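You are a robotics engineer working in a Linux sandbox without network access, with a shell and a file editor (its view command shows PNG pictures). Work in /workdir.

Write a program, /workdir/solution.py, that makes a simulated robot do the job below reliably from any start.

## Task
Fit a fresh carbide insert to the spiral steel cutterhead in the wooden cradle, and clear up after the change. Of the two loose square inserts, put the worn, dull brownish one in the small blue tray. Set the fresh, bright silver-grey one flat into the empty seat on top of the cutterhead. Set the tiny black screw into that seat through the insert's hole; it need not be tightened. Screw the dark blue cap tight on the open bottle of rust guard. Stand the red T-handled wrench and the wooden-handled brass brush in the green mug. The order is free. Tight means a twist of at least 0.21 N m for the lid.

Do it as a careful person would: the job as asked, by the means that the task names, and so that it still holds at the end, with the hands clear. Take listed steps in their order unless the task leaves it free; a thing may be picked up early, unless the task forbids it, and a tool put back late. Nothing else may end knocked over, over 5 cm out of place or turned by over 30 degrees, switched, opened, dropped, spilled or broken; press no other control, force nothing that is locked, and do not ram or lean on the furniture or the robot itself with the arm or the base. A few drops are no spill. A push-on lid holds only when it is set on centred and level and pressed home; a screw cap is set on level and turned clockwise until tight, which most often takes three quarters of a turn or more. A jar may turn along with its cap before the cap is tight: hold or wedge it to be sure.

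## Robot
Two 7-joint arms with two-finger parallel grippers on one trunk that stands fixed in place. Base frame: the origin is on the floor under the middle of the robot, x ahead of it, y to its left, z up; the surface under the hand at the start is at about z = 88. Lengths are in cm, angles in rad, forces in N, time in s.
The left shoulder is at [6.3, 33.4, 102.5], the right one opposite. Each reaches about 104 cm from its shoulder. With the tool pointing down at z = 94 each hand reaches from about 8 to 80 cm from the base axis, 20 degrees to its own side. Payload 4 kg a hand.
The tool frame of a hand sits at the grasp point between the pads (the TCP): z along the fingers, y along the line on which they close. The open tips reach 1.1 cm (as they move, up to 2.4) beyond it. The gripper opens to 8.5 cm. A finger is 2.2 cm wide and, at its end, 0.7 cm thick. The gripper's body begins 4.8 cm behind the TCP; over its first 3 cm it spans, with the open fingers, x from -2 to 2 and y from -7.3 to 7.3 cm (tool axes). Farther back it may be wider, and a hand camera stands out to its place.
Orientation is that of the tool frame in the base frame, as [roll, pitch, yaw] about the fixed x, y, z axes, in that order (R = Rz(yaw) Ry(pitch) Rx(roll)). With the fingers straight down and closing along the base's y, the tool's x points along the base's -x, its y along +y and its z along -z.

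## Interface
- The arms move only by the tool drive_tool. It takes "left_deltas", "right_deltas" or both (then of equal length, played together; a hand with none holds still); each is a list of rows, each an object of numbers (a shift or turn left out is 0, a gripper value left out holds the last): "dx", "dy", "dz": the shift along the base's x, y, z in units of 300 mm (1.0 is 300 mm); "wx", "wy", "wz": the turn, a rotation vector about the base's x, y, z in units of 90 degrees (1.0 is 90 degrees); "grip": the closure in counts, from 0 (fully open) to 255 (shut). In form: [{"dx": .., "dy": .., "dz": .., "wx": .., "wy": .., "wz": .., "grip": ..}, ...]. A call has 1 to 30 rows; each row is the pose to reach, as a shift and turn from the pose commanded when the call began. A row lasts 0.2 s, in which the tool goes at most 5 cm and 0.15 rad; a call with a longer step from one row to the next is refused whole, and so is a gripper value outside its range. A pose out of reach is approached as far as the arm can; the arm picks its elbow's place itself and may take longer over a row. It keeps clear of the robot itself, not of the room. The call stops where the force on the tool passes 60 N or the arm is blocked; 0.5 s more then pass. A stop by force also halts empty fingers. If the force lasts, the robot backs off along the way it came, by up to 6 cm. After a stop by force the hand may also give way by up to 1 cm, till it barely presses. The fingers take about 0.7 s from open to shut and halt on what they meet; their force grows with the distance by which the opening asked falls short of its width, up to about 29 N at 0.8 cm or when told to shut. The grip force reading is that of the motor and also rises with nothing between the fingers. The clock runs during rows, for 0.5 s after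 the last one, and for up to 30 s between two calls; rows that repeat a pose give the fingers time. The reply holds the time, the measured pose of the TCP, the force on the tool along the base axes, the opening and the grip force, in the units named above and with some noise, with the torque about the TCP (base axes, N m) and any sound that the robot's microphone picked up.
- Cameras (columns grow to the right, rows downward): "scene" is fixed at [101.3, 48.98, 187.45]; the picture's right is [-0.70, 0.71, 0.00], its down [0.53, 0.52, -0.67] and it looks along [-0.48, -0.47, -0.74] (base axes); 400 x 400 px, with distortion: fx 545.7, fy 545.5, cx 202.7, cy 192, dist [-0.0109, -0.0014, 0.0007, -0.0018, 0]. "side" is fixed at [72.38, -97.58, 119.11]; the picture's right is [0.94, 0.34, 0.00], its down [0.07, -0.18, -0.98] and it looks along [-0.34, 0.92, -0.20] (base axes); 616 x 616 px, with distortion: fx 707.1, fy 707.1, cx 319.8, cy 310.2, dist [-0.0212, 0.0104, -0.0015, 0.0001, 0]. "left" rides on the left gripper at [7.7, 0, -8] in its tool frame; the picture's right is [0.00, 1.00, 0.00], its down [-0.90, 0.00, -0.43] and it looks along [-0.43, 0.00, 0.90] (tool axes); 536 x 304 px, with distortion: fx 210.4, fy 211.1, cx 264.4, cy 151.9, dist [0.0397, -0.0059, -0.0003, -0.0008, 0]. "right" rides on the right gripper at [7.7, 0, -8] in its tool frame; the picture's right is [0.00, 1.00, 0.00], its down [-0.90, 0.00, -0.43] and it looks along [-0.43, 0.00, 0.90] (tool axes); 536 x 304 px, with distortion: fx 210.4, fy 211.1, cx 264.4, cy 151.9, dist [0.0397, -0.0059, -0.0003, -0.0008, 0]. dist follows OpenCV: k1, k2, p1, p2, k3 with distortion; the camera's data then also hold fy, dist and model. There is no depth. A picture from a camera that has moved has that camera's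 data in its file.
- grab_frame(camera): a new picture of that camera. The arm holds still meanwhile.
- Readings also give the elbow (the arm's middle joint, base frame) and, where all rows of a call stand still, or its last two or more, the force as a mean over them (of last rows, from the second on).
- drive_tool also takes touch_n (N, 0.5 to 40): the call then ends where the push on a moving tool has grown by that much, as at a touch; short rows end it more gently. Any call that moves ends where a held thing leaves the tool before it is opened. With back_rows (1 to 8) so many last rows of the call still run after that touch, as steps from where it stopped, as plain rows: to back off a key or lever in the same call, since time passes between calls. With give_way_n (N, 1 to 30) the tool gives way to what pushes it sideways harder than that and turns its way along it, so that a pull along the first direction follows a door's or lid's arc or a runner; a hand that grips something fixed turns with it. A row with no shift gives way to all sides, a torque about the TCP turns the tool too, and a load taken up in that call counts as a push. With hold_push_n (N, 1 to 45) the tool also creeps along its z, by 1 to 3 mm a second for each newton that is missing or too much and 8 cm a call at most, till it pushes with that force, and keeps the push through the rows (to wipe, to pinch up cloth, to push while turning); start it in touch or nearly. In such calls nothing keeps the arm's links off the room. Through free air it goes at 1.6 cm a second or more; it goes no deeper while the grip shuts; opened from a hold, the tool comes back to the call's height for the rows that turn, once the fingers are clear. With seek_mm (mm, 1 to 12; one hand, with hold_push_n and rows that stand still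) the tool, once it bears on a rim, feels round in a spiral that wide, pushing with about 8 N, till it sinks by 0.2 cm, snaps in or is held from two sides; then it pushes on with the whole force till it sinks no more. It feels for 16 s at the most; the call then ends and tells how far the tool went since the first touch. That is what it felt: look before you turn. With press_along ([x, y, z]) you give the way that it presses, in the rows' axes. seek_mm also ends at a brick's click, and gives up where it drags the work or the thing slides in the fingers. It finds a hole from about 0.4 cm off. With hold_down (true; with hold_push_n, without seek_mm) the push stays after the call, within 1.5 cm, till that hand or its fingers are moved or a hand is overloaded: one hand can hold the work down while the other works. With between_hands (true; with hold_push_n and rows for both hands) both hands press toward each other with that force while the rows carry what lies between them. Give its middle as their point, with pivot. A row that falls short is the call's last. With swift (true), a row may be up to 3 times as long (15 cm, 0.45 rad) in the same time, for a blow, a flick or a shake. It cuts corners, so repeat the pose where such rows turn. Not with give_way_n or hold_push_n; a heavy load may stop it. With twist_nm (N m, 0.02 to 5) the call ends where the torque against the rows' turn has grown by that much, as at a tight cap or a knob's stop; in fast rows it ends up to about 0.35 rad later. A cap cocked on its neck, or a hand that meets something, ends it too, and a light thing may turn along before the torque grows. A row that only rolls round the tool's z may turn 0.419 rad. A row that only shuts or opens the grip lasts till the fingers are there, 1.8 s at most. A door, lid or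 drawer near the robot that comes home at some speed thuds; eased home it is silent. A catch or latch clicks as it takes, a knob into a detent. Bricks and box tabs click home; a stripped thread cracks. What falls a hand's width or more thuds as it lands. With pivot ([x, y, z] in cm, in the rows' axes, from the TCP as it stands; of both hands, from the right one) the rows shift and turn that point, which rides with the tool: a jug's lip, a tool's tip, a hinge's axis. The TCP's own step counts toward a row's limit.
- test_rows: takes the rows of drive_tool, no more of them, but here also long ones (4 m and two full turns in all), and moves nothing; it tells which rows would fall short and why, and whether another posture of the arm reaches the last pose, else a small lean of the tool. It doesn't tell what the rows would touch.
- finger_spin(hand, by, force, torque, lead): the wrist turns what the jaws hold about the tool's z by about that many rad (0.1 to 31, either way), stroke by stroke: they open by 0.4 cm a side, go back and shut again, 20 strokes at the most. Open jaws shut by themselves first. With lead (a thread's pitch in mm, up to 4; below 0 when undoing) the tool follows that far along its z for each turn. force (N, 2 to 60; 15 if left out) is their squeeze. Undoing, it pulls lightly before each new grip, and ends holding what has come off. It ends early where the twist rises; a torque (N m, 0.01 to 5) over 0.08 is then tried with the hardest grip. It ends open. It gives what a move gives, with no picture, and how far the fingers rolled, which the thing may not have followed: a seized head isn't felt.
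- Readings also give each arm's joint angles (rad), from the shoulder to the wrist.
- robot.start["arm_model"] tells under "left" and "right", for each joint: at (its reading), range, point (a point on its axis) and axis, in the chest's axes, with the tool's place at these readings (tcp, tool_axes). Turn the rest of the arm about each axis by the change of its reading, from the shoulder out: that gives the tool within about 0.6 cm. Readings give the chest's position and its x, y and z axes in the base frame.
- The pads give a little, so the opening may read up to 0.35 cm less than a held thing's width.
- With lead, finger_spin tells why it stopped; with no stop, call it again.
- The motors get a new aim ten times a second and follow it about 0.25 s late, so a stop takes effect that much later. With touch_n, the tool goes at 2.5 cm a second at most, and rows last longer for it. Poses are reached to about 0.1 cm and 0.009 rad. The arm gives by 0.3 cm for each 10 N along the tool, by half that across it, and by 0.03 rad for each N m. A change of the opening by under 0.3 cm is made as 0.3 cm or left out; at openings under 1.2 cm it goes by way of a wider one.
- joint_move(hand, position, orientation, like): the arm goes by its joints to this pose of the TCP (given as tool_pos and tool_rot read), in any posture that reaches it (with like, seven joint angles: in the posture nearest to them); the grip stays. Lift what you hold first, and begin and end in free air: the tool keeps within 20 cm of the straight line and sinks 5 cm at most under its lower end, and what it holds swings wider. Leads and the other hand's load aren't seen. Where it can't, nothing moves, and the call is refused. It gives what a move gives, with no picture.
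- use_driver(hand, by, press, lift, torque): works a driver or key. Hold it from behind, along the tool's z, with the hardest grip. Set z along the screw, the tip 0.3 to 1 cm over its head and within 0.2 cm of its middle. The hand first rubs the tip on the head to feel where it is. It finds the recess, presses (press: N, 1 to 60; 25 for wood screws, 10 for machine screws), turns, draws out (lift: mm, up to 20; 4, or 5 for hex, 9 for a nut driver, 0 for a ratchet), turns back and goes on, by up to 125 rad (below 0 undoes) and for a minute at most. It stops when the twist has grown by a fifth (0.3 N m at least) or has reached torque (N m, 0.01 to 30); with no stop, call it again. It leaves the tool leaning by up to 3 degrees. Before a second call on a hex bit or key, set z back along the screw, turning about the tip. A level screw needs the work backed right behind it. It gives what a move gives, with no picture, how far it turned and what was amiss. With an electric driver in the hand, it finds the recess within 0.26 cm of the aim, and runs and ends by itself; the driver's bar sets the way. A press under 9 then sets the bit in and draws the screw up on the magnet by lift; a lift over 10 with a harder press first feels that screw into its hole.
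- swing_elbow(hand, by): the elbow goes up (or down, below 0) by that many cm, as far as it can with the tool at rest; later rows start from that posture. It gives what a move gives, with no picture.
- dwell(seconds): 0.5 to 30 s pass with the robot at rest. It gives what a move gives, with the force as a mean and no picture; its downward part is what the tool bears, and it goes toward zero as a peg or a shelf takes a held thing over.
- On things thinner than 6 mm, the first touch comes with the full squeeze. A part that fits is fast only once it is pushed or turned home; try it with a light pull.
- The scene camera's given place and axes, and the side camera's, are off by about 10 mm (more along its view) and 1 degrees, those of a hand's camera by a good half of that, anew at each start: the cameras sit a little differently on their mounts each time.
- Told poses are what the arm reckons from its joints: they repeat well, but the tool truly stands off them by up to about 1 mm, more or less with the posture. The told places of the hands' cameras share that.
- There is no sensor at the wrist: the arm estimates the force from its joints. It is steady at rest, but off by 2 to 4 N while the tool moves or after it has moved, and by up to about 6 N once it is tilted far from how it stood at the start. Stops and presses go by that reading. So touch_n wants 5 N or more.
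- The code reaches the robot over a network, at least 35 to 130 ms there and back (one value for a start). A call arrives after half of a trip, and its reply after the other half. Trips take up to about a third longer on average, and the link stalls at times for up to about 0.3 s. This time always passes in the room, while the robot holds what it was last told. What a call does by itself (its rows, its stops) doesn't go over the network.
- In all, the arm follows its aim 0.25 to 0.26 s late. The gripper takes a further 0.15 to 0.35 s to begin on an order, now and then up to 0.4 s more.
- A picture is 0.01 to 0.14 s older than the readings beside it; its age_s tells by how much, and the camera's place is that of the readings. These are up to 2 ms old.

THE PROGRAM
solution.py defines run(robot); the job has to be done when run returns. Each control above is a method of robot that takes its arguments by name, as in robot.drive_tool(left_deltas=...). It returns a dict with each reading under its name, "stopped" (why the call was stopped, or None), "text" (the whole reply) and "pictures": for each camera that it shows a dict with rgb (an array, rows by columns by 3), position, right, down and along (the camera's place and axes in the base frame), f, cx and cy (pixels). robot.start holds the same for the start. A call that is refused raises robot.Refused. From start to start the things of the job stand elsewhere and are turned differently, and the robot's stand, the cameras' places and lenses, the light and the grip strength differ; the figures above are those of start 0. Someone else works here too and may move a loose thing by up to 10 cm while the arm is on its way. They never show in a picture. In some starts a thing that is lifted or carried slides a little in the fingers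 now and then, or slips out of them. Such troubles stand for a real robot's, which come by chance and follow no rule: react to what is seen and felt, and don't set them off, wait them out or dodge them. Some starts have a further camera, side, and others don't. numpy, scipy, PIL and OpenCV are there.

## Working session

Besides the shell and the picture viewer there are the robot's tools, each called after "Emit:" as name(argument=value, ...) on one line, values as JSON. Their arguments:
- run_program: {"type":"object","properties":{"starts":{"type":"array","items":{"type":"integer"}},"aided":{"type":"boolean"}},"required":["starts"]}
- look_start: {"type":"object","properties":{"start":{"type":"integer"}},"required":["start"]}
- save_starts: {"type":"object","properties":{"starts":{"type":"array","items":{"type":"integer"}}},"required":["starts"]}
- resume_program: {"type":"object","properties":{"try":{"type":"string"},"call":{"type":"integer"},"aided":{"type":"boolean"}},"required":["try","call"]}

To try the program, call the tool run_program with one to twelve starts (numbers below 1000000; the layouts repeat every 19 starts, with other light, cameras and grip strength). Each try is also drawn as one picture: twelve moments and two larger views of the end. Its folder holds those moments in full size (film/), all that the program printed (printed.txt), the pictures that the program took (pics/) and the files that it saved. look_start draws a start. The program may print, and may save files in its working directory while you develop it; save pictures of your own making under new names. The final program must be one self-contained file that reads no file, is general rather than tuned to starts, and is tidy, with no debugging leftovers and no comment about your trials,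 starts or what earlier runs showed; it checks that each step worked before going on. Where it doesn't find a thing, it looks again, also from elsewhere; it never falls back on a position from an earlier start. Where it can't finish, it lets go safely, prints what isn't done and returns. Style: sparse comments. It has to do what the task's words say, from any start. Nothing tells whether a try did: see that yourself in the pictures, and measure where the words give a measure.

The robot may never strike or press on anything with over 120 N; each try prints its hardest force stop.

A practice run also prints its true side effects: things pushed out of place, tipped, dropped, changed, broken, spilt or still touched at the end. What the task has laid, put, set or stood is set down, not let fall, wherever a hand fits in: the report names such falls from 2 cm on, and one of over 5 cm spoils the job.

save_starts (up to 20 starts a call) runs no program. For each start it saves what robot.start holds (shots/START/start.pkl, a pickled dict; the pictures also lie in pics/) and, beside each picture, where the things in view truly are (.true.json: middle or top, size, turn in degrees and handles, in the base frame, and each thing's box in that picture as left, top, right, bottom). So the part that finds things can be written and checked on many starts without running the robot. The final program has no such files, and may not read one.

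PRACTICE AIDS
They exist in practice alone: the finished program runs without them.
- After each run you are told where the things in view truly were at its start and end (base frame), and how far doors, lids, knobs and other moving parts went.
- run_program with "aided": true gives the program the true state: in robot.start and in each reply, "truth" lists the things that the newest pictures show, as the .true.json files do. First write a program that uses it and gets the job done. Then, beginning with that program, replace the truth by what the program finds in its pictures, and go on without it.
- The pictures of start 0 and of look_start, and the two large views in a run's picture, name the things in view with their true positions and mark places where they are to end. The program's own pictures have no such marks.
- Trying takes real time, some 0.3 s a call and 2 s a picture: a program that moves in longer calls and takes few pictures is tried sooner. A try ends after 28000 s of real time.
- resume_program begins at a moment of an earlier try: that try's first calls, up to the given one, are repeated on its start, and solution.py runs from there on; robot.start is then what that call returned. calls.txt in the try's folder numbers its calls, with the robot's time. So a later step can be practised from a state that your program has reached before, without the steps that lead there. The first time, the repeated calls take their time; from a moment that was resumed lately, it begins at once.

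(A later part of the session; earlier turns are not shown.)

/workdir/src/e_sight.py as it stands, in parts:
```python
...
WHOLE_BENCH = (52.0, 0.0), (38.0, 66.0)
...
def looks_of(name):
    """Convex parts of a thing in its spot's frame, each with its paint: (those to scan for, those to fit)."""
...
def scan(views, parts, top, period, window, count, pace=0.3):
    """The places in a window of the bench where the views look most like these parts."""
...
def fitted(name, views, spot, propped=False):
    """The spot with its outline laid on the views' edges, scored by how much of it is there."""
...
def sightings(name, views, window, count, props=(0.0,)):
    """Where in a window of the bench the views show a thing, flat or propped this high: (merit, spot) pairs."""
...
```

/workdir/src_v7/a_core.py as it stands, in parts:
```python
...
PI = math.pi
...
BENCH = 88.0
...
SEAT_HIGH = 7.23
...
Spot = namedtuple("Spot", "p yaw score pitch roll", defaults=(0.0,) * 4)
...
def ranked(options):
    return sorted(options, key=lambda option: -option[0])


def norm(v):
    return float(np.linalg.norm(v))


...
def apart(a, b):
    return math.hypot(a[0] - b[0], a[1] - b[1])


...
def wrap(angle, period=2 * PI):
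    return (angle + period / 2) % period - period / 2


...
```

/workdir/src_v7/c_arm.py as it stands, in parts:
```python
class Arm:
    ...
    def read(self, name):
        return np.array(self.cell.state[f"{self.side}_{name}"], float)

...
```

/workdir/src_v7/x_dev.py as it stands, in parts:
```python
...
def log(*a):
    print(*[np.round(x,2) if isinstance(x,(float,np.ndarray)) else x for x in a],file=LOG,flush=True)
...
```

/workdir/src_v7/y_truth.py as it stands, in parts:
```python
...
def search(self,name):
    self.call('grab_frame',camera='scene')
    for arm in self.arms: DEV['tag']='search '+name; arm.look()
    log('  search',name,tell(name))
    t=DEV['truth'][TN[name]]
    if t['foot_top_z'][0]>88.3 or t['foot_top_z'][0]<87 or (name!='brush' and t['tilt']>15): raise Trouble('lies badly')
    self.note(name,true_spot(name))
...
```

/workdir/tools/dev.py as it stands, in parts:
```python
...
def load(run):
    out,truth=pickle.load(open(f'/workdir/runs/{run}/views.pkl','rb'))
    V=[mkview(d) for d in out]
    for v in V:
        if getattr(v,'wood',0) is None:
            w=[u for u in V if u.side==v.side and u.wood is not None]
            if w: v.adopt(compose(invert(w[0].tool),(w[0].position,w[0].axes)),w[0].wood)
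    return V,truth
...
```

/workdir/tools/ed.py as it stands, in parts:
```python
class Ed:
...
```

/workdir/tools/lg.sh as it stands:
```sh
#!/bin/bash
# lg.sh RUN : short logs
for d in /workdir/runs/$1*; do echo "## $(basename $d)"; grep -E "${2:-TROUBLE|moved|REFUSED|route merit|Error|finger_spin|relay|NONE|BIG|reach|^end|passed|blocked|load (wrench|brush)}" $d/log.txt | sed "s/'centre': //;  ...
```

View /workdir/view/a.png

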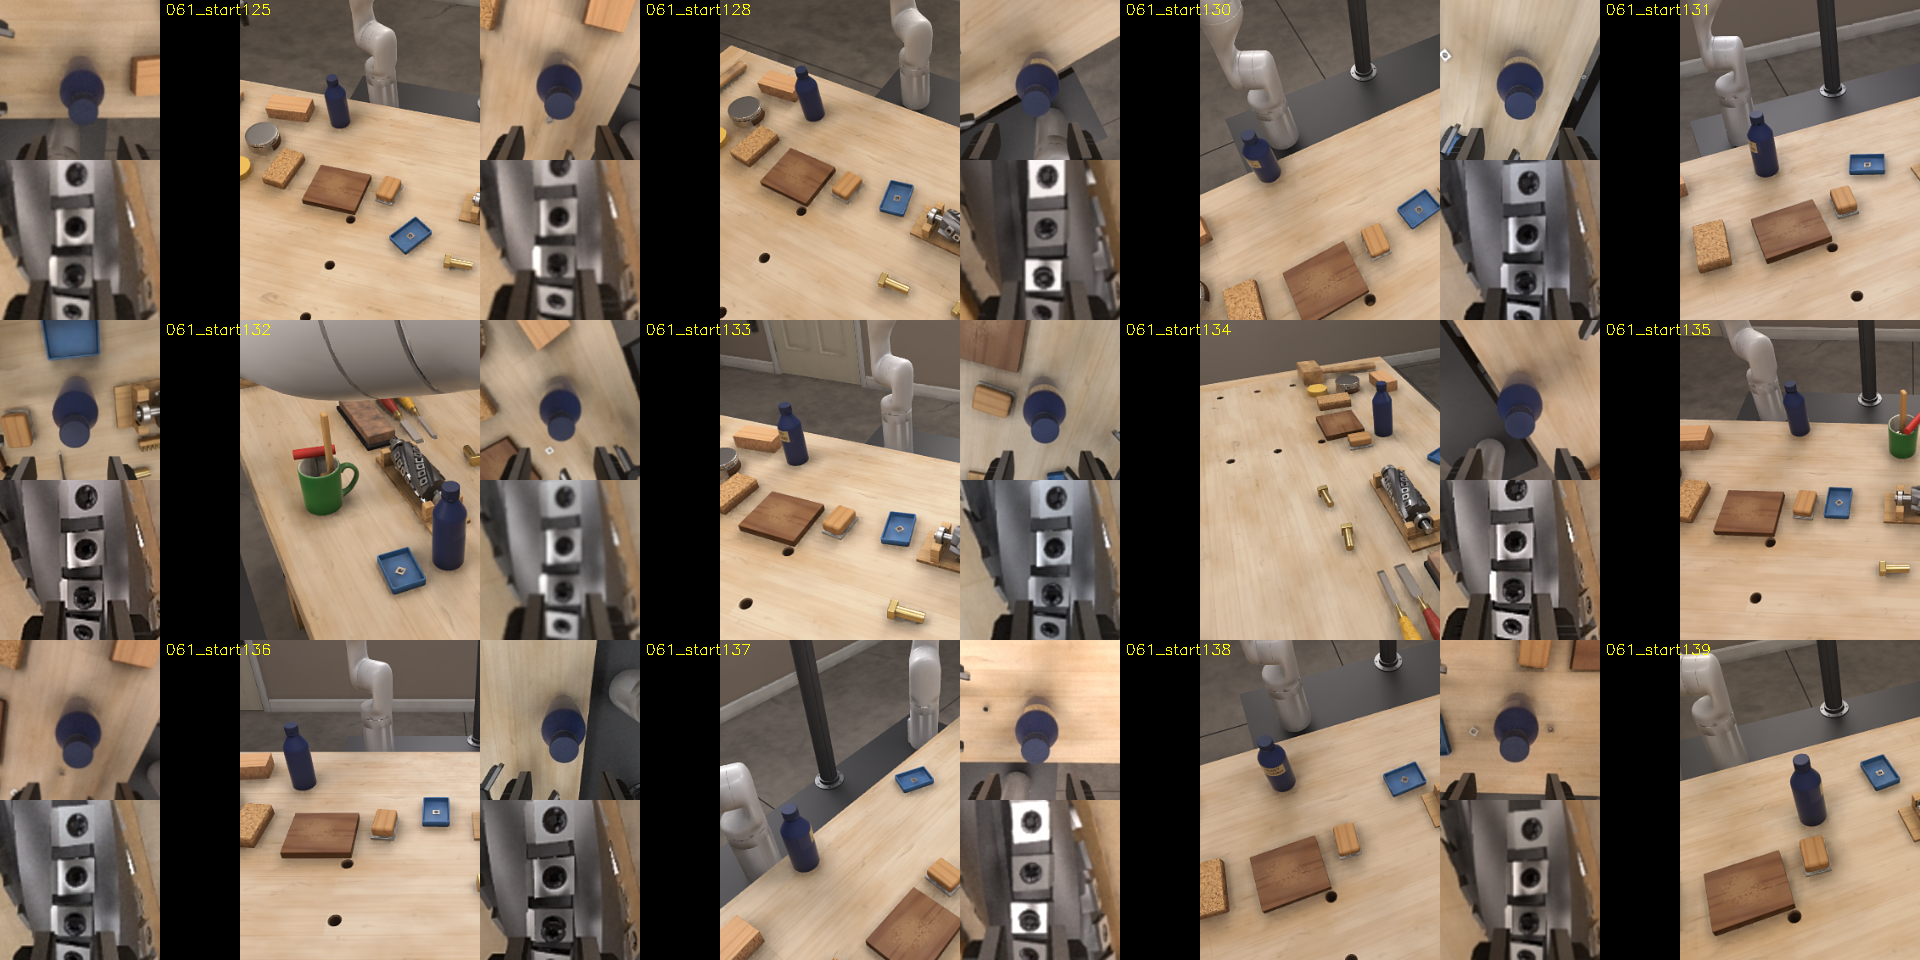

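```bash
cd /workdir/tools; cat > /tmp/t.py <<'E'
exec(open('/workdir/tools/dev.py').read())
runs=[os.path.basename(d) for d in sorted(glob.glob('/workdir/runs/05[89]_*')+glob.glob('/workdir/runs/06[01]_*'))]
for run in runs[int(sys.argv[1])::2]:
    V=load(run)[0]; k=[Spot(*v.spots['seat']) for v in V if 'seat' in v.spots][-1]; vs=V[:12]
    if any(v.wood is None for v in vs): continue
    good,bad=[],[]
    for s in scan(vs,looks_of('seat')[0],BENCH+SEAT_HIGH,PI,WHOLE_BENCH,12):
        f=fitted('seat',vs,s._replace(yaw=wrap(s.yaw,PI)))
        if f.score<0.55: continue
        al=[fitted('seat',[v],f).score for v in vs]; al=[a for a in al if a]
        (good if apart(f.p,k.p)<0.6 else bad).append((round(float(np.median(al)),2),round(f.score,2),round(apart(f.p,k.p),1)))
    print(run,max(good),max(bad or [0]),flush=True)
E
(python /tmp/t.py 0 > /tmp/o0 & python /tmp/t.py 1 > /tmp/o1; wait); cat /tmp/o0 /tmp/o1
```

```text
058_start100 (1.0, 0.95, 0.1) (0.7, 0.62, 2.0)
058_start102 (1.0, 0.98, 0.1) (0.81, 0.62, 32.5)
058_start104 (0.98, 0.83, 0.0) (0.65, 0.58, 2.4)
058_start106 (1.0, 0.99, 0.0) (0.83, 0.65, 2.0)
058_start108 (1.0, 0.96, 0.1) (0.72, 0.64, 2.0)
058_start98 (0.95, 0.96, 0.1) (0.73, 0.7, 2.1)
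059_start101 (1.0, 0.97, 0.0) (0.83, 0.61, 28.9)
059_start106 (0.98, 0.99, 0.1) (0.82, 0.61, 31.6)
059_start111 (0.95, 0.95, 0.1) (0.84, 0.67, 42.2)
059_start113 (0.98, 0.98, 0.1) (0.78, 0.62, 35.3)
059_start115 (1.0, 0.97, 0.1) (0.73, 0.6, 2.0)
059_start117 (0.95, 0.85, 0.1) (0.7, 0.65, 2.2)
060_start119 (1.0, 0.97, 0.1) (0.76, 0.66, 2.0)
060_start121 (1.0, 0.96, 0.1) (0.71, 0.6, 2.0)
060_start123 (0.97, 0.97, 0.0) (0.73, 0.64, 2.1)
060_start125 (1.0, 0.97, 0.0) (0.85, 0.61, 30.0)
060_start127 (0.97, 0.86, 0.1) (0.78, 0.65, 30.3)
060_start129 (1.0, 0.94, 0.1) (0.76, 0.73, 35.3)
061_start125 (1.0, 0.99, 0.1) (0.86, 0.58, 31.8)
061_start130 (0.95, 0.95, 0.0) (0.73, 0.67, 1.3)
061_start132 (0.98, 0.97, 0.0) (0.75, 0.63, 2.1)
061_start134 (1.0, 0.99, 0.0) (0.79, 0.74, 47.3)
061_start136 (1.0, 0.96, 0.1) (0.7, 0.62, 2.0)
061_start138 (1.0, 0.96, 0.1) (0.73, 0.66, 2.2)
058_start101 (1.0, 0.96, 0.0) (0.77, 0.63, 29.6)
058_start103 (1.0, 0.99, 0.1) (0.77, 0.68, 2.0)
058_start105 (1.0, 1.0, 0.1) (0.82, 0.61, 32.9)
058_start107 (1.0, 0.97, 0.0) (0.77, 0.56, 32.1)
058_start109 (1.0, 0.97, 0.1) (0.74, 0.74, 1.2)
058_start99 (1.0, 0.98, 0.0) (0.82, 0.64, 29.7)
059_start104 (0.97, 0.83, 0.0) (0.68, 0.62, 2.1)
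059_start110 (1.0, 0.95, 0.1) (0.89, 0.62, 28.5)
059_start112 (0.98, 0.97, 0.1) (0.74, 0.66, 2.1)
059_start114 (0.99, 0.95, 0.1) (0.69, 0.61, 2.1)
059_start116 (0.99, 0.99, 0.0) (0.73, 0.58, 2.1)
059_start118 (1.0, 0.97, 0.0) (0.83, 0.6, 27.7)
060_start120 (0.95, 0.97, 0.1) (0.7, 0.65, 2.2)
060_start122 (1.0, 0.98, 0.1) (0.76, 0.66, 2.1)
060_start124 (1.0, 0.99, 0.0) (0.87, 0.56, 28.7)
060_start126 (1.0, 0.98, 0.1) (0.78, 0.68, 31.9)
060_start128 (0.98, 0.75, 0.2) (0.75, 0.61, 1.5)
060_start130 (1.0, 0.95, 0.1) (0.72, 0.65, 2.1)
061_start128 (0.97, 0.71, 0.1) (0.45, 0.56, 37.6)
061_start131 (0.96, 0.97, 0.0) (0.75, 0.64, 2.1)
061_start133 (1.0, 0.97, 0.0) (0.71, 0.56, 2.5)
061_start135 (0.98, 0.94, 0.0) (0.81, 0.6, 2.1)
061_start137 (1.0, 1.0, 0.1) (0.77, 0.62, 2.0)
061_start139 (0.98, 0.98, 0.1) (0.8, 0.67, 2.0)
```

```bash
cd /workdir/tools; cat > /tmp/e.py <<'E'
from ed import Ed
R=Ed('e_sight.py')
R('"seat": 0.72,','"seat": 0.8,')
R('''                sunk = prop and''','''                if name == "seat":
                    # The views of two arms may disagree by more than its fine outline allows.
                    alone = [fitted(name, [view], spot).score for view in views]
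                    spot = spot._replace(score=(spot.score + np.median([share for share in alone if share] or [0])) / 2)
                sunk = prop and''')
E
PYTHONPATH=. python /tmp/e.py; awk 'length>120{print FILENAME": "$0}' ../src/[a-w]_*.py; cat > /tmp/t.py <<'E'
exec(open('/workdir/tools/dev.py').read())
for run in ['061_start128','060_start128','059_start104','060_start127','061_start134','059_start110']:
    V=load(run)[0]; t=time.time(); print(run,[(round(m,3),np.round(s.p[:2],1),round(s.score,2)) for m,s in ranked(sightings('seat',V[:12],WHOLE_BENCH,12))],round(time.time()-t,1))
E
python /tmp/t.py
```

```text
061_start128 [(np.float64(0.098), array([52.9,  7. ]), np.float64(0.84))] 5.1
060_start128 [(np.float64(0.113), array([52.9,  7.1]), np.float64(0.86))] 4.6
059_start104 [(np.float64(0.158), array([52.9,  7. ]), np.float64(0.9))] 4.8
060_start127 [(np.float64(0.262), array([53.,  7.]), np.float64(0.91))] 4.6
061_start134 [(np.float64(0.338), array([52.8, 12. ]), np.float64(0.99))] 4.6
059_start110 [(np.float64(0.321), array([52.9, 11.9]), np.float64(0.97))] 4.5
```

```bash
cd /workdir; python - <<'E'
import glob,re,os
import numpy as np
for f in sorted(glob.glob('runs/0[4-6]*/log.txt')):
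    step='survey'; out=[]
    for l in open(f):
        m=re.match(r'== step (\w+)',l)
        if m: step=m.group(1)
        m=re.search(r'!! moved (.*?) (\[.*?\]) -> (\[.*?\])',l)
        if m:
            d=np.linalg.norm(np.subtract(eval(m.group(2)),eval(m.group(3))))
            if d>1.2: out.append(f'{m.group(1)}@{step} {d:.1f}')
    if out: print(f[5:-8],out)
E
```

```text
041_start20 ['insert tray@fresh 8.9']
043_start2 ['insert tray@fresh 5.5']
044_start1 ['insert screw@survey 1.5', 'insert screw@survey 1.5', 'insert screw@survey 1.5', 'insert screw@survey 1.5', 'insert screw@survey 1.4', 'insert screw@survey 1.4', 'insert screw@survey 1.5', 'insert screw@survey 1.4', 'insert screw@survey 1.5', 'insert screw@survey 1.5']
056_start81 ['insert screw@cap 6.0', 'insert screw@cap 1.9', 'insert screw@cap 1.4']
058_start100 ['insert tray@worn 5.6']
058_start104 ['rust guard bottle@worn 1.8', 'lid@worn 1.8']
060_start124 ['insert tray@worn 5.5', 'insert tray@worn 1.6']
060_start128 ['insert tray@worn 6.1', 'insert tray@worn 2.8']
061_start130 ['insert tray@worn 4.6', 'insert tray@worn 3.4']
```

```bash
cd /workdir; tools/build.sh src/x_dev.py; python -c "import solution"
```

```text
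2002 solution.py
```

Emit:
run_program(starts=[140,141,142,143,144,145,146,147,148,149,150,151], aided=true)

```text
start 140: the program ran to its end; ended at 558 s after 230 calls; force stops 0; side effects: none; picture: runs/062_start140/film.png
truly, at the start (base frame, cm): worn carbide insert middle [41.1, -16.0, 88.1], turned 37.0 degrees; insert tray middle [67.3, -18.7, 88.8], turned -171.0 degrees; carbide insert middle [31.8, -25.5, 88.1], turned 105.0 degrees; top insert seat top [52.9, 12.0, 95.2], turned -108.0 degrees; insert screw middle [27.4, 20.0, 88.4], turned -58.0 degrees; rust guard bottle middle [49.2, -7.0, 96.1], turned -75.0 degrees; star wrench middle [63.9, -9.0, 88.9], turned -90.0 degrees; mug top [26.9, 10.0, 88.7], turned -43.0 degrees; brass brush middle [61.1, 11.9, 88.9], turned -87.0 degrees; helical cutterhead middle [52.9, 13.0, 92.3], turned -90.0 degrees; cutterhead cradle middle [52.9, 12.0, 90.3], turned -90.0 degrees; mug middle [28.2, 8.8, 92.7], turned -43.0 degrees; lid middle [30.0, -20.0, 88.8], turned -90.0 degrees; waterstone middle [52.4, 41.0, 89.8], turned -90.0 degrees; bench dog middle [68.4, 16.9, 89.1], turned -10.0 degrees; polishing block middle [53.4, -21.0, 89.6], turned -5.0 degrees
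truly, at the end (base frame, cm): worn carbide insert middle [67.1, -18.7, 88.5], turned 53.0 degrees; insert tray middle [67.3, -18.7, 88.8], turned -171.0 degrees; carbide insert middle [52.9, 12.0, 95.4], turned 163.0 degrees; top insert seat top [52.9, 12.0, 95.2], turned -108.0 degrees; insert screw middle [52.9, 12.0, 95.5], turned -95.0 degrees; rust guard bottle middle [49.2, -7.0, 96.1], turned -75.0 degrees; star wrench middle [27.3, 9.6, 94.3], turned -46.0 degrees; mug top [26.9, 10.0, 88.7], turned -43.0 degrees; brass brush middle [26.2, 11.3, 98.7], turned -29.0 degrees; beech blank middle [32.4, -58.0, 90.0], turned -85.0 degrees; wax tin lid middle [45.4, -60.0, 91.6], turned -90.0 degrees; wax tin middle [45.4, -60.0, 89.9], turned -90.0 degrees; sanding block middle [53.4, -50.0, 89.5], turned -5.0 degrees; wooden mallet middle [44.4, -76.0, 91.0], turned 2.0 degrees; beeswax puck middle [56.4, -62.0, 89.1], turned -90.0 degrees; waterstone middle [52.4, 41.0, 89.8], turned -90.0 degrees
all done

start 141: the program ran to its end; ended at 457 s after 212 calls; force stops 0; side effects: none; picture: runs/062_start141/film.png
truly, at the start (base frame, cm): worn carbide insert middle [26.6, -34.0, 88.1], turned 68.0 degrees; insert tray middle [67.3, -27.3, 88.8], turned -40.0 degrees; carbide insert middle [40.8, -31.0, 88.1], turned 167.0 degrees; top insert seat top [47.9, 7.0, 95.2], turned -108.0 degrees; insert screw middle [37.0, -9.1, 88.4], turned 65.0 degrees; rust guard bottle middle [28.9, -11.7, 96.1], turned -124.0 degrees; star wrench middle [77.7, -3.2, 88.9], turned -69.0 degrees; mug top [25.3, 2.0, 88.7], turned 80.0 degrees; brass brush middle [56.1, 6.9, 88.9], turned -87.0 degrees; helical cutterhead middle [47.9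, 8.0, 92.3], turned -90.0 degrees; mug middle [25.6, 3.8, 92.7], turned 80.0 degrees; polishing block middle [48.4, -26.0, 89.6], turned -5.0 degrees; cutterhead cradle middle [47.9, 7.0, 90.3], turned -90.0 degrees; lid middle [25.0, -25.0, 88.8], turned -90.0 degrees; walnut panel middle [50.9, -39.0, 88.9], turned -90.0 degrees; bench dog middle [63.4, 11.9, 89.1], turned -10.0 degrees
truly, at the end (base frame, cm): worn carbide insert middle [67.3, -27.3, 88.5], turned -130.0 degrees; insert tray middle [67.2, -27.3, 88.8], turned -40.0 degrees; carbide insert middle [48.0, 7.0, 95.4], turned 164.0 degrees; top insert seat top [47.9, 7.0, 95.2], turned -108.0 degrees; rust guard bottle middle [28.9, -11.7, 96.1], turned -125.0 degrees; star wrench middle [24.9, 1.2, 94.3], turned -121.0 degrees; mug top [25.3, 2.0, 88.7], turned 80.0 degrees; brass brush middle [26.5, 3.0, 98.7], turned -45.0 degrees; beech blank middle [27.4, -63.0, 90.0], turned -85.0 degrees; wax tin lid middle [40.4, -65.0, 91.6], turned -90.0 degrees; wax tin middle [40.4, -65.0, 89.9], turned -90.0 degrees; pine board middle [36.5, 74.0, 89.4], turned -90.0 degrees; sanding block middle [48.4, -55.0, 89.5], turned -5.0 degrees; beeswax puck middle [51.4, -67.0, 89.1], turned -90.0 degrees; waterstone middle [47.4, 36.0, 89.8], turned -90.0 degrees; wooden mallet middle [39.4, -81.0, 91.0], turned 2.0 degrees
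all done

start 142: the program ran to its end; ended at 600 s after 273 calls; force stops 0; side effects: none; picture: runs/062_start142/film.png
truly, at the start (base frame, cm): worn carbide insert middle [25.4, -27.8, 88.1], turned 76.0 degrees; insert tray middle [43.6, -7.6, 88.8], turned 96.0 degrees; carbide insert middle [51.4, -9.6, 88.1], turned -1.0 degrees; top insert seat top [52.9, 7.0, 95.2], turned -108.0 degrees; insert screw middle [36.2, -16.3, 88.4], turned -99.0 degrees; rust guard bottle middle [26.1, -34.7, 96.1], turned 32.0 degrees; star wrench middle [70.7, -24.1, 88.9], turned 44.0 degrees; mug top [39.3, 27.3, 88.7], turned 123.0 degrees; brass brush middle [61.1, 6.9, 88.9], turned -87.0 degrees; helical cutterhead middle [52.9, 8.0, 92.3], turned -90.0 degrees; lid middle [30.0, -25.0, 88.8], turned -90.0 degrees; cutterhead cradle middle [52.9, 7.0, 90.3], turned -90.0 degrees; mug middle [38.3, 28.8, 92.7], turned 123.0 degrees; polishing block middle [53.4, -26.0, 89.6], turned -5.0 degrees
truly, at the end (base frame, cm): worn carbide insert middle [43.7, -7.6, 88.5], turned -39.0 degrees; insert tray middle [43.6, -7.6, 88.8], turned 96.0 degrees; carbide insert middle [53.0, 7.0, 95.4], turned -17.0 degrees; top insert seat top [52.9, 7.0, 95.2], turned -108.0 degrees; rust guard bottle middle [25.9, -34.7, 96.1], turned 32.0 degrees; star wrench middle [39.1, 28.1, 94.3], turned 106.0 degrees; mug top [39.3, 27.3, 88.7], turned 123.0 degrees; brass brush middle [39.1, 25.8, 98.7], turned 7.0 degrees; lid middle [25.9, -34.7, 103.8], turned 0.0 degrees; beech blank middle [32.4, -63.0, 90.0], turned -85.0 degrees; wax tin lid middle [45.4, -65.0, 91.6], turned -90.0 degrees; wax tin middle [45.4, -65.0, 89.9], turned -90.0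 degrees; pine board middle [41.5, 74.0, 89.4], turned -90.0 degrees; sanding block middle [53.4, -55.0, 89.5], turned -5.0 degrees; mug middle [38.3, 28.8, 92.7], turned 123.0 degrees; beeswax puck middle [56.4, -67.0, 89.1], turned -90.0 degrees
the wrench slipped out
all done

start 143: the program ran to its end; ended at 466 s after 210 calls; force stops 0; side effects: none; picture: runs/062_start143/film.png
truly, at the start (base frame, cm): worn carbide insert middle [21.6, 8.5, 88.1], turned 53.0 degrees; insert tray middle [36.6, -14.5, 88.8], turned -20.0 degrees; carbide insert middle [25.7, 6.1, 88.1], turned 17.0 degrees; top insert seat top [47.9, 12.0, 95.2], turned -108.0 degrees; insert screw middle [27.6, 14.7, 88.4], turned 175.0 degrees; rust guard bottle middle [25.1, -8.3, 96.1], turned -158.0 degrees; star wrench middle [60.0, -13.4, 88.9], turned 13.0 degrees; mug top [25.4, 41.4, 88.7], turned -8.0 degrees; brass brush middle [56.1, 11.9, 88.9], turned -87.0 degrees; helical cutterhead middle [47.9, 13.0, 92.3], turned -90.0 degrees; lid middle [25.0, -20.0, 88.8], turned -90.0 degrees; polishing block middle [48.4, -21.0, 89.6], turned -5.0 degrees; cutterhead cradle middle [47.9, 12.0, 90.3], turned -90.0 degrees; walnut panel middle [50.9, -34.0, 88.9], turned -90.0 degrees; mug middle [27.2, 41.1, 92.7], turned -8.0 degrees; bench dog middle [64.2, 0.9, 89.1], turned 5.0 degrees
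truly, at the end (base frame, cm): worn carbide insert middle [36.6, -14.4, 88.5], turned -20.0 degrees; insert tray middle [36.6, -14.5, 88.8], turned -20.0 degrees; carbide insert middle [48.0, 12.0, 95.4], turned 74.0 degrees; top insert seat top [48.0, 12.0, 95.2], turned -108.0 degrees; insert screw middle [48.0, 12.0, 95.5], turned 92.0 degrees; rust guard bottle middle [25.1, -8.3, 96.1], turned -158.0 degrees; star wrench middle [24.9, 41.8, 94.6], turned 149.0 degrees; mug top [25.4, 41.4, 88.7], turned -8.0 degrees; brass brush middle [26.4, 39.9, 98.7], turned 53.0 degrees; wax tin lid middle [40.4, -60.0, 91.6], turned -90.0 degrees; beech blank middle [27.4, -58.0, 90.0], turned -85.0 degrees; mug middle [27.2, 41.1, 92.7], turned -8.0 degrees; wax tin middle [40.4, -60.0, 89.9], turned -90.0 degrees; sanding block middle [48.4, -50.0, 89.5], turned -5.0 degrees; beeswax puck middle [51.4, -62.0, 89.1], turned -90.0 degrees; wooden mallet middle [39.4, -76.0, 91.0], turned 2.0 degrees
all done

start 144: the program ran to its end; ended at 476 s after 219 calls; force stops 0; side effects: none; picture: runs/062_start144/film.png
truly, at the start (base frame, cm): worn carbide insert middle [39.8, -5.7, 88.1], turned -79.0 degrees; insert tray middle [59.5, -6.9, 88.8], turned 148.0 degrees; carbide insert middle [41.0, -9.5, 88.1], turned 176.0 degrees; top insert seat top [47.9, 17.0, 95.2], turned -108.0 degrees; insert screw middle [48.4, -4.0, 88.4], turned 1.0 degrees; rust guard bottle middle [27.4, -37.8, 96.1], turned -112.0 degrees; star wrench middle [76.7, -12.3, 88.9], turned -73.0 degrees; mug top [32.2, 33.7, 88.7], turned -110.0 degrees; brass brush middle [56.1, 16.9, 88.9], turned -87.0 degrees; helical cutterhead middle [47.9, 18.0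, 92.3], turned -90.0 degrees; cutterhead cradle middle [47.9, 17.0, 90.3], turned -90.0 degrees; mug middle [31.6, 32.0, 92.7], turned -110.0 degrees; lid middle [25.0, -15.0, 88.8], turned -90.0 degrees; polishing block middle [48.4, -16.0, 89.6], turned -5.0 degrees; walnut panel middle [50.9, -29.0, 88.9], turned -90.0 degrees; bench dog middle [63.4, 22.0, 89.1], turned -10.0 degrees
truly, at the end (base frame, cm): worn carbide insert middle [59.5, -6.9, 88.5], turned -77.0 degrees; insert tray middle [59.5, -6.9, 88.8], turned 148.0 degrees; carbide insert middle [48.0, 17.0, 95.4], turned 158.0 degrees; top insert seat top [47.9, 17.0, 95.2], turned -108.0 degrees; rust guard bottle middle [27.3, -37.8, 96.1], turned -112.0 degrees; star wrench middle [31.6, 33.4, 94.3], turned -166.0 degrees; mug top [32.2, 33.7, 88.7], turned -110.0 degrees; brass brush middle [33.6, 33.6, 98.7], turned 34.0 degrees; lid middle [27.3, -37.8, 103.8], turned 45.0 degrees; wax tin lid middle [40.4, -55.0, 91.6], turned -90.0 degrees; beech blank middle [27.4, -53.0, 90.0], turned -85.0 degrees; wax tin middle [40.4, -55.0, 89.9], turned -90.0 degrees; wooden mallet middle [39.4, -71.0, 91.0], turned 2.0 degrees; waterstone middle [47.4, 46.0, 89.8], turned -90.0 degrees; mug middle [31.6, 32.0, 92.7], turned -110.0 degrees; beeswax puck middle [51.4, -57.0, 89.1], turned -90.0 degrees
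all done

start 145: the program ran to its end; ended at 498 s after 215 calls; force stops 0; side effects: none; picture: runs/062_start145/film.png
truly, at the start (base frame, cm): worn carbide insert middle [26.7, -10.4, 88.1], turned 45.0 degrees; insert tray middle [43.4, -29.2, 88.8], turned -123.0 degrees; carbide insert middle [50.5, -8.4, 88.1], turned 64.0 degrees; top insert seat top [52.9, 12.0, 95.2], turned -108.0 degrees; insert screw middle [42.9, -14.9, 88.4], turned 164.0 degrees; rust guard bottle middle [41.9, -41.7, 96.1], turned 177.0 degrees; star wrench middle [78.1, -21.3, 88.9], turned -91.0 degrees; mug top [30.1, 26.3, 88.7], turned 41.0 degrees; brass brush middle [61.1, 11.9, 88.9], turned -87.0 degrees; lid middle [30.0, -20.0, 88.8], turned -90.0 degrees; helical cutterhead middle [52.9, 13.0, 92.3], turned -90.0 degrees; mug middle [31.5, 27.5, 92.7], turned 41.0 degrees; polishing block middle [53.4, -21.0, 89.6], turned -5.0 degrees; cutterhead cradle middle [52.9, 12.0, 90.3], turned -90.0 degrees; walnut panel middle [55.9, -34.0, 88.9], turned -90.0 degrees; sanding block middle [53.4, -50.0, 89.5], turned -5.0 degrees
truly, at the end (base frame, cm): worn carbide insert middle [43.4, -29.2, 88.5], turned 57.0 degrees; insert tray middle [43.4, -29.2, 88.8], turned -123.0 degrees; carbide insert middle [52.9, 11.9, 95.4], turned 72.0 degrees; top insert seat top [53.0, 12.0, 95.2], turned -108.0 degrees; insert screw middle [53.0, 12.0, 95.5], turned 159.0 degrees; rust guard bottle middle [42.0, -41.8, 96.1], turned 179.0 degrees; star wrench middle [29.5, 25.9, 94.3], turned -152.0 degrees; mug top [30.1, 26.3, 88.7], turned 41.0 degrees; brass brush middle [31.5, 26.4, 98.7], turned 148.0 degrees; lid middle [42.0, -41.8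, 103.8], turned -134.0 degrees; beech blank middle [32.4, -58.0, 90.0], turned -85.0 degrees; wax tin lid middle [45.4, -60.0, 91.6], turned -90.0 degrees; wax tin middle [45.4, -60.0, 89.9], turned -90.0 degrees; pine board middle [41.5, 79.0, 89.4], turned -90.0 degrees; sanding block middle [53.4, -50.0, 89.5], turned -5.0 degrees; wooden mallet middle [44.4, -76.0, 91.0], turned 2.0 degrees
all done

start 146: the program ran to its end; ended at 528 s after 246 calls; force stops 0; side effects: none; picture: runs/062_start146/film.png
truly, at the start (base frame, cm): worn carbide insert middle [31.6, -6.3, 88.1], turned 89.0 degrees; insert tray middle [71.2, -30.9, 88.8], turned -45.0 degrees; carbide insert middle [29.1, -11.7, 88.1], turned 82.0 degrees; top insert seat top [52.9, 7.0, 95.2], turned -108.0 degrees; insert screw middle [41.4, 11.0, 88.4], turned -79.0 degrees; rust guard bottle middle [27.0, -35.4, 96.1], turned -160.0 degrees; star wrench middle [83.0, -13.6, 88.9], turned 180.0 degrees; brass brush middle [61.1, 6.9, 88.9], turned -87.0 degrees; lid middle [30.0, -25.0, 88.8], turned -90.0 degrees; helical cutterhead middle [52.9, 8.0, 92.3], turned -90.0 degrees; cutterhead cradle middle [52.9, 7.0, 90.3], turned -90.0 degrees; polishing block middle [53.4, -26.0, 89.6], turned -5.0 degrees; mug middle [35.0, 29.0, 92.7], turned 17.0 degrees; walnut panel middle [55.9, -39.0, 88.9], turned -90.0 degrees; sanding block middle [53.4, -55.0, 89.5], turned -5.0 degrees; waterstone middle [52.4, 36.0, 89.8], turned -90.0 degrees
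truly, at the end (base frame, cm): worn carbide insert middle [71.0, -30.9, 88.5], turned -44.0 degrees; insert tray middle [71.1, -31.0, 88.8], turned -45.0 degrees; carbide insert middle [52.9, 7.0, 95.4], turned 72.0 degrees; top insert seat top [52.9, 7.0, 95.2], turned -108.0 degrees; insert screw middle [52.9, 7.0, 95.5], turned 173.0 degrees; rust guard bottle middle [26.8, -35.2, 96.1], turned -164.0 degrees; star wrench middle [32.5, 28.7, 94.3], turned 179.0 degrees; mug top [33.3, 28.5, 88.7], turned 17.0 degrees; brass brush middle [34.8, 28.7, 98.7], turned 4.0 degrees; lid middle [26.8, -35.2, 103.8], turned -2.0 degrees; beech blank middle [32.4, -63.0, 90.0], turned -85.0 degrees; wax tin lid middle [45.4, -65.0, 91.6], turned -90.0 degrees; wax tin middle [45.4, -65.0, 89.9], turned -90.0 degrees; sanding block middle [53.4, -55.0, 89.5], turned -5.0 degrees; mug middle [35.0, 29.0, 92.7], turned 17.0 degrees; beeswax puck middle [56.4, -67.0, 89.1], turned -90.0 degrees
all done

start 147: the program ran to its end; ended at 515 s after 232 calls; force stops 0; side effects: none; picture: runs/062_start147/film.png
truly, at the start (base frame, cm): worn carbide insert middle [33.8, -7.9, 88.1], turned 175.0 degrees; insert tray middle [50.5, -13.9, 88.8], turned -169.0 degrees; carbide insert middle [35.0, -37.5, 88.1], turned 43.0 degrees; top insert seat top [52.9, 7.0, 95.2], turned -108.0 degrees; insert screw middle [31.8, -8.9, 88.4], turned -147.0 degrees; rust guard bottle middle [36.3, -48.8, 96.1], turned -80.0 degrees; star wrench middle [70.7, -23.6, 88.9], turned 22.0 degrees; mug top [36.8, 25.6, 88.7], turned -172.0 degrees; brass brush middle [61.1, 6.9, 88.9], turned -87.0 degrees; helical cutterhead middle [52.9, 8.0, 92.3], turned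 -90.0 degrees; cutterhead cradle middle [52.9, 7.0, 90.3], turned -90.0 degrees; lid middle [30.0, -25.0, 88.8], turned -90.0 degrees; polishing block middle [53.4, -26.0, 89.6], turned -5.0 degrees; mug middle [35.0, 25.3, 92.7], turned -172.0 degrees; bench dog middle [69.2, -4.1, 89.1], turned 5.0 degrees; bench dog middle [68.4, 11.9, 89.1], turned -10.0 degrees
truly, at the end (base frame, cm): worn carbide insert middle [50.5, -13.9, 88.5], turned 11.0 degrees; insert tray middle [50.4, -13.8, 88.8], turned -169.0 degrees; carbide insert middle [52.9, 7.0, 95.4], turned -108.0 degrees; top insert seat top [52.9, 7.0, 95.2], turned -108.0 degrees; insert screw middle [52.9, 7.0, 95.5], turned 158.0 degrees; rust guard bottle middle [36.3, -48.8, 96.1], turned -80.0 degrees; star wrench middle [36.6, 26.4, 94.3], turned 90.0 degrees; mug top [36.8, 25.6, 88.7], turned -172.0 degrees; brass brush middle [35.9, 24.3, 98.7], turned 14.0 degrees; lid middle [36.3, -48.8, 103.9], turned 93.0 degrees; beech blank middle [32.4, -63.0, 90.0], turned -85.0 degrees; wax tin lid middle [45.4, -65.0, 91.6], turned -90.0 degrees; wax tin middle [45.4, -65.0, 89.9], turned -90.0 degrees; pine board middle [41.5, 74.0, 89.4], turned -90.0 degrees; sanding block middle [53.4, -55.0, 89.5], turned -5.0 degrees; low-angle block plane middle [58.4, 63.5, 90.6], turned -86.0 degrees
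the worn slipped out
all done

start 148: the program ran to its end; ended at 511 s after 234 calls; force stops 0; side effects: none; picture: runs/062_start148/film.png
truly, at the start (base frame, cm): worn carbide insert middle [44.0, 1.8, 88.1], turned 38.0 degrees; insert tray middle [31.3, -8.2, 88.8], turned 159.0 degrees; carbide insert middle [41.7, 3.5, 88.1], turned 45.0 degrees; top insert seat top [52.9, 12.0, 95.2], turned -108.0 degrees; insert screw middle [40.4, -10.0, 88.4], turned 128.0 degrees; rust guard bottle middle [39.4, -42.6, 96.1], turned -51.0 degrees; star wrench middle [69.3, -19.4, 88.9], turned 65.0 degrees; mug top [38.8, 43.9, 88.7], turned 127.0 degrees; brass brush middle [61.1, 11.9, 88.9], turned -87.0 degrees; lid middle [30.0, -20.0, 88.8], turned -90.0 degrees; helical cutterhead middle [52.9, 13.0, 92.3], turned -90.0 degrees; cutterhead cradle middle [52.9, 12.0, 90.3], turned -90.0 degrees; polishing block middle [53.4, -21.0, 89.6], turned -5.0 degrees; mug middle [37.7, 45.3, 92.7], turned 127.0 degrees; walnut panel middle [55.9, -34.0, 88.9], turned -90.0 degrees; waterstone middle [52.4, 41.0, 89.8], turned -90.0 degrees
truly, at the end (base frame, cm): worn carbide insert middle [31.1, -8.1, 88.5], turned -21.0 degrees; insert tray middle [31.3, -8.2, 88.8], turned 159.0 degrees; carbide insert middle [52.9, 12.0, 95.4], turned 72.0 degrees; top insert seat top [52.9, 12.0, 95.2], turned -108.0 degrees; rust guard bottle middle [39.3, -42.6, 96.1], turned -52.0 degrees; star wrench middle [38.0, 43.5, 94.3], turned -166.0 degrees; mug top [38.8, 43.9, 88.7], turned 127.0 degrees; brass brush middle [40.2, 43.9, 98.7], turned -170.0 degrees; lid middle [39.3, -42.6, 103.8], turned 0.0 degrees; beech blank middle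 [32.4, -58.0, 90.0], turned -85.0 degrees; mug middle [37.7, 45.3, 92.7], turned 127.0 degrees; wax tin lid middle [45.4, -60.0, 91.6], turned -90.0 degrees; wax tin middle [45.4, -60.0, 89.9], turned -90.0 degrees; pine board middle [41.5, 79.0, 89.4], turned -90.0 degrees; sanding block middle [53.4, -50.0, 89.5], turned -5.0 degrees; wooden mallet middle [44.4, -76.0, 91.0], turned 2.0 degrees
all done

start 149: the program ran to its end; ended at 511 s after 245 calls; force stops 0; side effects: none; picture: runs/062_start149/film.png
truly, at the start (base frame, cm): worn carbide insert middle [26.6, -7.3, 88.1], turned -178.0 degrees; insert tray middle [43.6, -12.1, 88.8], turned 94.0 degrees; carbide insert middle [35.0, -19.6, 88.1], turned 84.0 degrees; top insert seat top [52.9, 7.0, 95.2], turned -108.0 degrees; insert screw middle [44.0, -1.4, 88.4], turned -109.0 degrees; rust guard bottle middle [25.0, -40.1, 96.1], turned 8.0 degrees; star wrench middle [64.2, -18.6, 88.9], turned -163.0 degrees; mug top [32.5, 25.1, 88.7], turned 33.0 degrees; brass brush middle [61.1, 6.9, 88.9], turned -87.0 degrees; helical cutterhead middle [52.9, 8.0, 92.3], turned -90.0 degrees; lid middle [30.0, -25.0, 88.8], turned -90.0 degrees; mug middle [34.0, 26.1, 92.7], turned 33.0 degrees; cutterhead cradle middle [52.9, 7.0, 90.3], turned -90.0 degrees; polishing block middle [53.4, -26.0, 89.6], turned -5.0 degrees; bench dog middle [68.4, 12.0, 89.1], turned -10.0 degrees; waterstone middle [52.4, 36.0, 89.8], turned -90.0 degrees
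truly, at the end (base frame, cm): worn carbide insert middle [43.5, -12.1, 88.5], turned 138.0 degrees; insert tray middle [43.6, -12.1, 88.8], turned 94.0 degrees; carbide insert middle [52.9, 7.0, 95.4], turned 72.0 degrees; top insert seat top [52.9, 7.0, 95.2], turned -108.0 degrees; insert screw middle [52.9, 7.0, 95.5], turned -27.0 degrees; rust guard bottle middle [24.9, -40.1, 96.1], turned 8.0 degrees; star wrench middle [31.9, 25.6, 94.3], turned 152.0 degrees; mug top [32.5, 25.1, 88.7], turned 33.0 degrees; brass brush middle [30.8, 23.0, 98.5], turned 12.0 degrees; lid middle [24.9, -40.1, 103.9], turned 14.0 degrees; beech blank middle [32.4, -63.0, 90.0], turned -85.0 degrees; wax tin lid middle [45.4, -65.0, 91.6], turned -90.0 degrees; wax tin middle [45.4, -65.0, 89.9], turned -90.0 degrees; pine board middle [41.4, 74.0, 89.4], turned -90.0 degrees; sanding block middle [53.4, -55.0, 89.5], turned -5.0 degrees; low-angle block plane middle [58.4, 63.6, 90.6], turned -86.0 degrees
the wrench slipped out
all done

start 150: the program ran to its end; ended at 550 s after 267 calls; force stops 0; side effects: none; picture: runs/062_start150/film.png
truly, at the start (base frame, cm): worn carbide insert middle [39.5, 3.2, 88.1], turned 137.0 degrees; insert tray middle [48.6, -11.0, 88.8], turned 66.0 degrees; carbide insert middle [52.3, -31.6, 88.1], turned -131.0 degrees; top insert seat top [57.9, 12.0, 95.2], turned -108.0 degrees; insert screw middle [29.6, 13.8, 88.4], turned -162.0 degrees; rust guard bottle middle [39.6, -33.2, 96.1], turned -13.0 degrees; star wrench middle [78.6, -17.7, 88.9], turned 146.0 degrees; mug top [32.1, 26.1, 88.7], turned 99.0 degrees; brass brush middle [66.1, 11.9, 88.9], turned -87.0 degrees; lid middle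 [35.0, -20.0, 88.8], turned -90.0 degrees; mug middle [31.8, 27.9, 92.7], turned 99.0 degrees; polishing block middle [58.4, -21.0, 89.6], turned -5.0 degrees; helical cutterhead middle [57.9, 13.0, 92.3], turned -90.0 degrees; cutterhead cradle middle [57.9, 12.0, 90.3], turned -90.0 degrees; walnut panel middle [60.9, -34.0, 88.9], turned -90.0 degrees; sanding block middle [58.4, -50.0, 89.5], turned -5.0 degrees
truly, at the end (base frame, cm): worn carbide insert middle [48.5, -11.0, 88.5], turned 66.0 degrees; insert tray middle [48.6, -11.0, 88.8], turned 66.0 degrees; carbide insert middle [58.0, 12.0, 95.4], turned -113.0 degrees; top insert seat top [57.9, 12.0, 95.2], turned -108.0 degrees; insert screw middle [57.9, 12.0, 95.5], turned -88.0 degrees; rust guard bottle middle [39.5, -33.3, 96.1], turned -13.0 degrees; star wrench middle [31.1, 26.1, 94.5], turned 179.0 degrees; mug top [32.1, 26.1, 88.7], turned 99.0 degrees; brass brush middle [33.6, 26.2, 98.7], turned -1.0 degrees; lid middle [39.5, -33.3, 103.9], turned 137.0 degrees; beech blank middle [37.4, -58.0, 90.0], turned -85.0 degrees; wax tin lid middle [50.4, -60.0, 91.6], turned -90.0 degrees; wax tin middle [50.4, -60.0, 89.9], turned -90.0 degrees; pine board middle [46.5, 79.0, 89.4], turned -90.0 degrees; mug middle [31.8, 27.9, 92.7], turned 99.0 degrees; sanding block middle [58.4, -50.0, 89.5], turned -5.0 degrees
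the fresh slipped out
all done

start 151: the program ran to its end; ended at 516 s after 225 calls; force stops 0; side effects: none; picture: runs/062_start151/film.png
truly, at the start (base frame, cm): worn carbide insert middle [47.2, -24.6, 88.1], turned -91.0 degrees; insert tray middle [39.7, -7.9, 88.8], turned 86.0 degrees; carbide insert middle [27.6, -11.9, 88.1], turned 82.0 degrees; top insert seat top [52.9, 12.0, 95.2], turned -108.0 degrees; insert screw middle [25.4, 20.3, 88.4], turned 74.0 degrees; rust guard bottle middle [48.5, -8.8, 96.1], turned 70.0 degrees; star wrench middle [66.5, -15.2, 88.9], turned 85.0 degrees; mug top [33.7, 16.1, 88.7], turned -3.0 degrees; brass brush middle [61.1, 11.9, 88.9], turned -87.0 degrees; polishing block middle [53.4, -21.0, 89.6], turned -5.0 degrees; lid middle [30.0, -20.0, 88.8], turned -90.0 degrees; mug middle [35.5, 16.0, 92.7], turned -3.0 degrees; walnut panel middle [55.9, -34.0, 88.9], turned -90.0 degrees; helical cutterhead middle [52.9, 13.0, 92.3], turned -90.0 degrees; cutterhead cradle middle [52.9, 12.0, 90.3], turned -90.0 degrees; sanding block middle [53.4, -50.0, 89.5], turned -5.0 degrees
truly, at the end (base frame, cm): worn carbide insert middle [39.7, -7.9, 88.5], turned 41.0 degrees; insert tray middle [39.7, -7.9, 88.8], turned 86.0 degrees; carbide insert middle [53.0, 12.0, 95.4], turned 162.0 degrees; top insert seat top [52.9, 12.0, 95.2], turned -108.0 degrees; insert screw middle [52.9, 12.0, 95.5], turned -142.0 degrees; rust guard bottle middle [48.5, -8.8, 96.1], turned 69.0 degrees; star wrench middle [32.7, 16.7, 94.3], turned 164.0 degrees; mug top [33.7, 16.1, 88.7], turned -3.0 degrees; brass brush middle [35.1, 15.8, 98.7], turned 136.0 degrees; beech blank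 middle [32.4, -58.0, 90.0], turned -85.0 degrees; wax tin lid middle [45.4, -60.0, 91.6], turned -90.0 degrees; wax tin middle [45.4, -60.0, 89.9], turned -90.0 degrees; sanding block middle [53.4, -50.0, 89.5], turned -5.0 degrees; pine board middle [41.5, 79.0, 89.4], turned -90.0 degrees; wooden mallet middle [44.4, -76.0, 91.0], turned 2.0 degrees; beeswax puck middle [56.4, -62.0, 89.1], turned -90.0 degrees
all done
```

```bash
cd /workdir; tools/lg.sh 062 "TROUBLE|moved|REFUSED|Error|NONE|BIG|reach|leant" 150 | grep -v "^##" ; python - <<'E'
import glob,re,pickle,os,collections
import numpy as np
w=lambda a:(a+108+45)%90-45
H=collections.Counter()
for d in sorted(glob.glob('runs/05[6-9]_*')+glob.glob('runs/06*')):
    L=open(d+'/log.txt').read()
    ys=[w(float(y)) for y in re.findall(r"confirm fresh .*'yaw': ([-\d.]+)",L)]
    raw,T=pickle.load(open(d+'/views.pkl','rb'))
    if 'carbide insert' not in T or not ys: continue
    e=w(T['carbide insert']['yaw']); H[abs(e)]+=1
    if abs(e)>=3 or abs(ys[-1])>=3: print(d[5:],ys,'end',e,T['carbide insert']['centre'],T['carbide insert']['tilt'],T['top insert seat_top']['top'])
print(sorted(H.items()))
E
```

```text
   !! moved insert screw [36.2, -16.3, 88.4] -> [36.8, -11.3, 88.4] yaw -99.0 -98.0 tilt 0
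  TROUBLE in take the wrench slipped out
   !! moved star wrench [24.9, 41.8, 94.3] -> [24.9, 41.8, 94.6] yaw 149.0 149.0 tilt 51
  TROUBLE in take the worn slipped out
   !! moved star wrench [31.8, 25.4, 94.5] -> [31.9, 25.6, 94.3] yaw 153.0 152.0 tilt 58
  TROUBLE in take the fresh slipped out
059_start110 [0.0, 1.0] end -4.0 [53.0, 12.0, 95.4] 0 [52.9, 12.0, 95.2]
060_start122 [1.0, 1.0] end -4.0 [48.0, 7.0, 95.4] 0 [48.0, 7.0, 95.2]
060_start125 [1.0, 1.0] end -5.0 [48.0, 16.9, 95.4] 0 [47.9, 17.0, 95.2]
062_start144 [1.0, 1.0] end -4.0 [48.0, 17.0, 95.4] 0 [47.9, 17.0, 95.2]
062_start150 [-1.0, 0.0] end -5.0 [58.0, 12.0, 95.4] 0 [57.9, 12.0, 95.2]
[(0.0, 58), (1.0, 17), (2.0, 4), (4.0, 3), (5.0, 2)]
```

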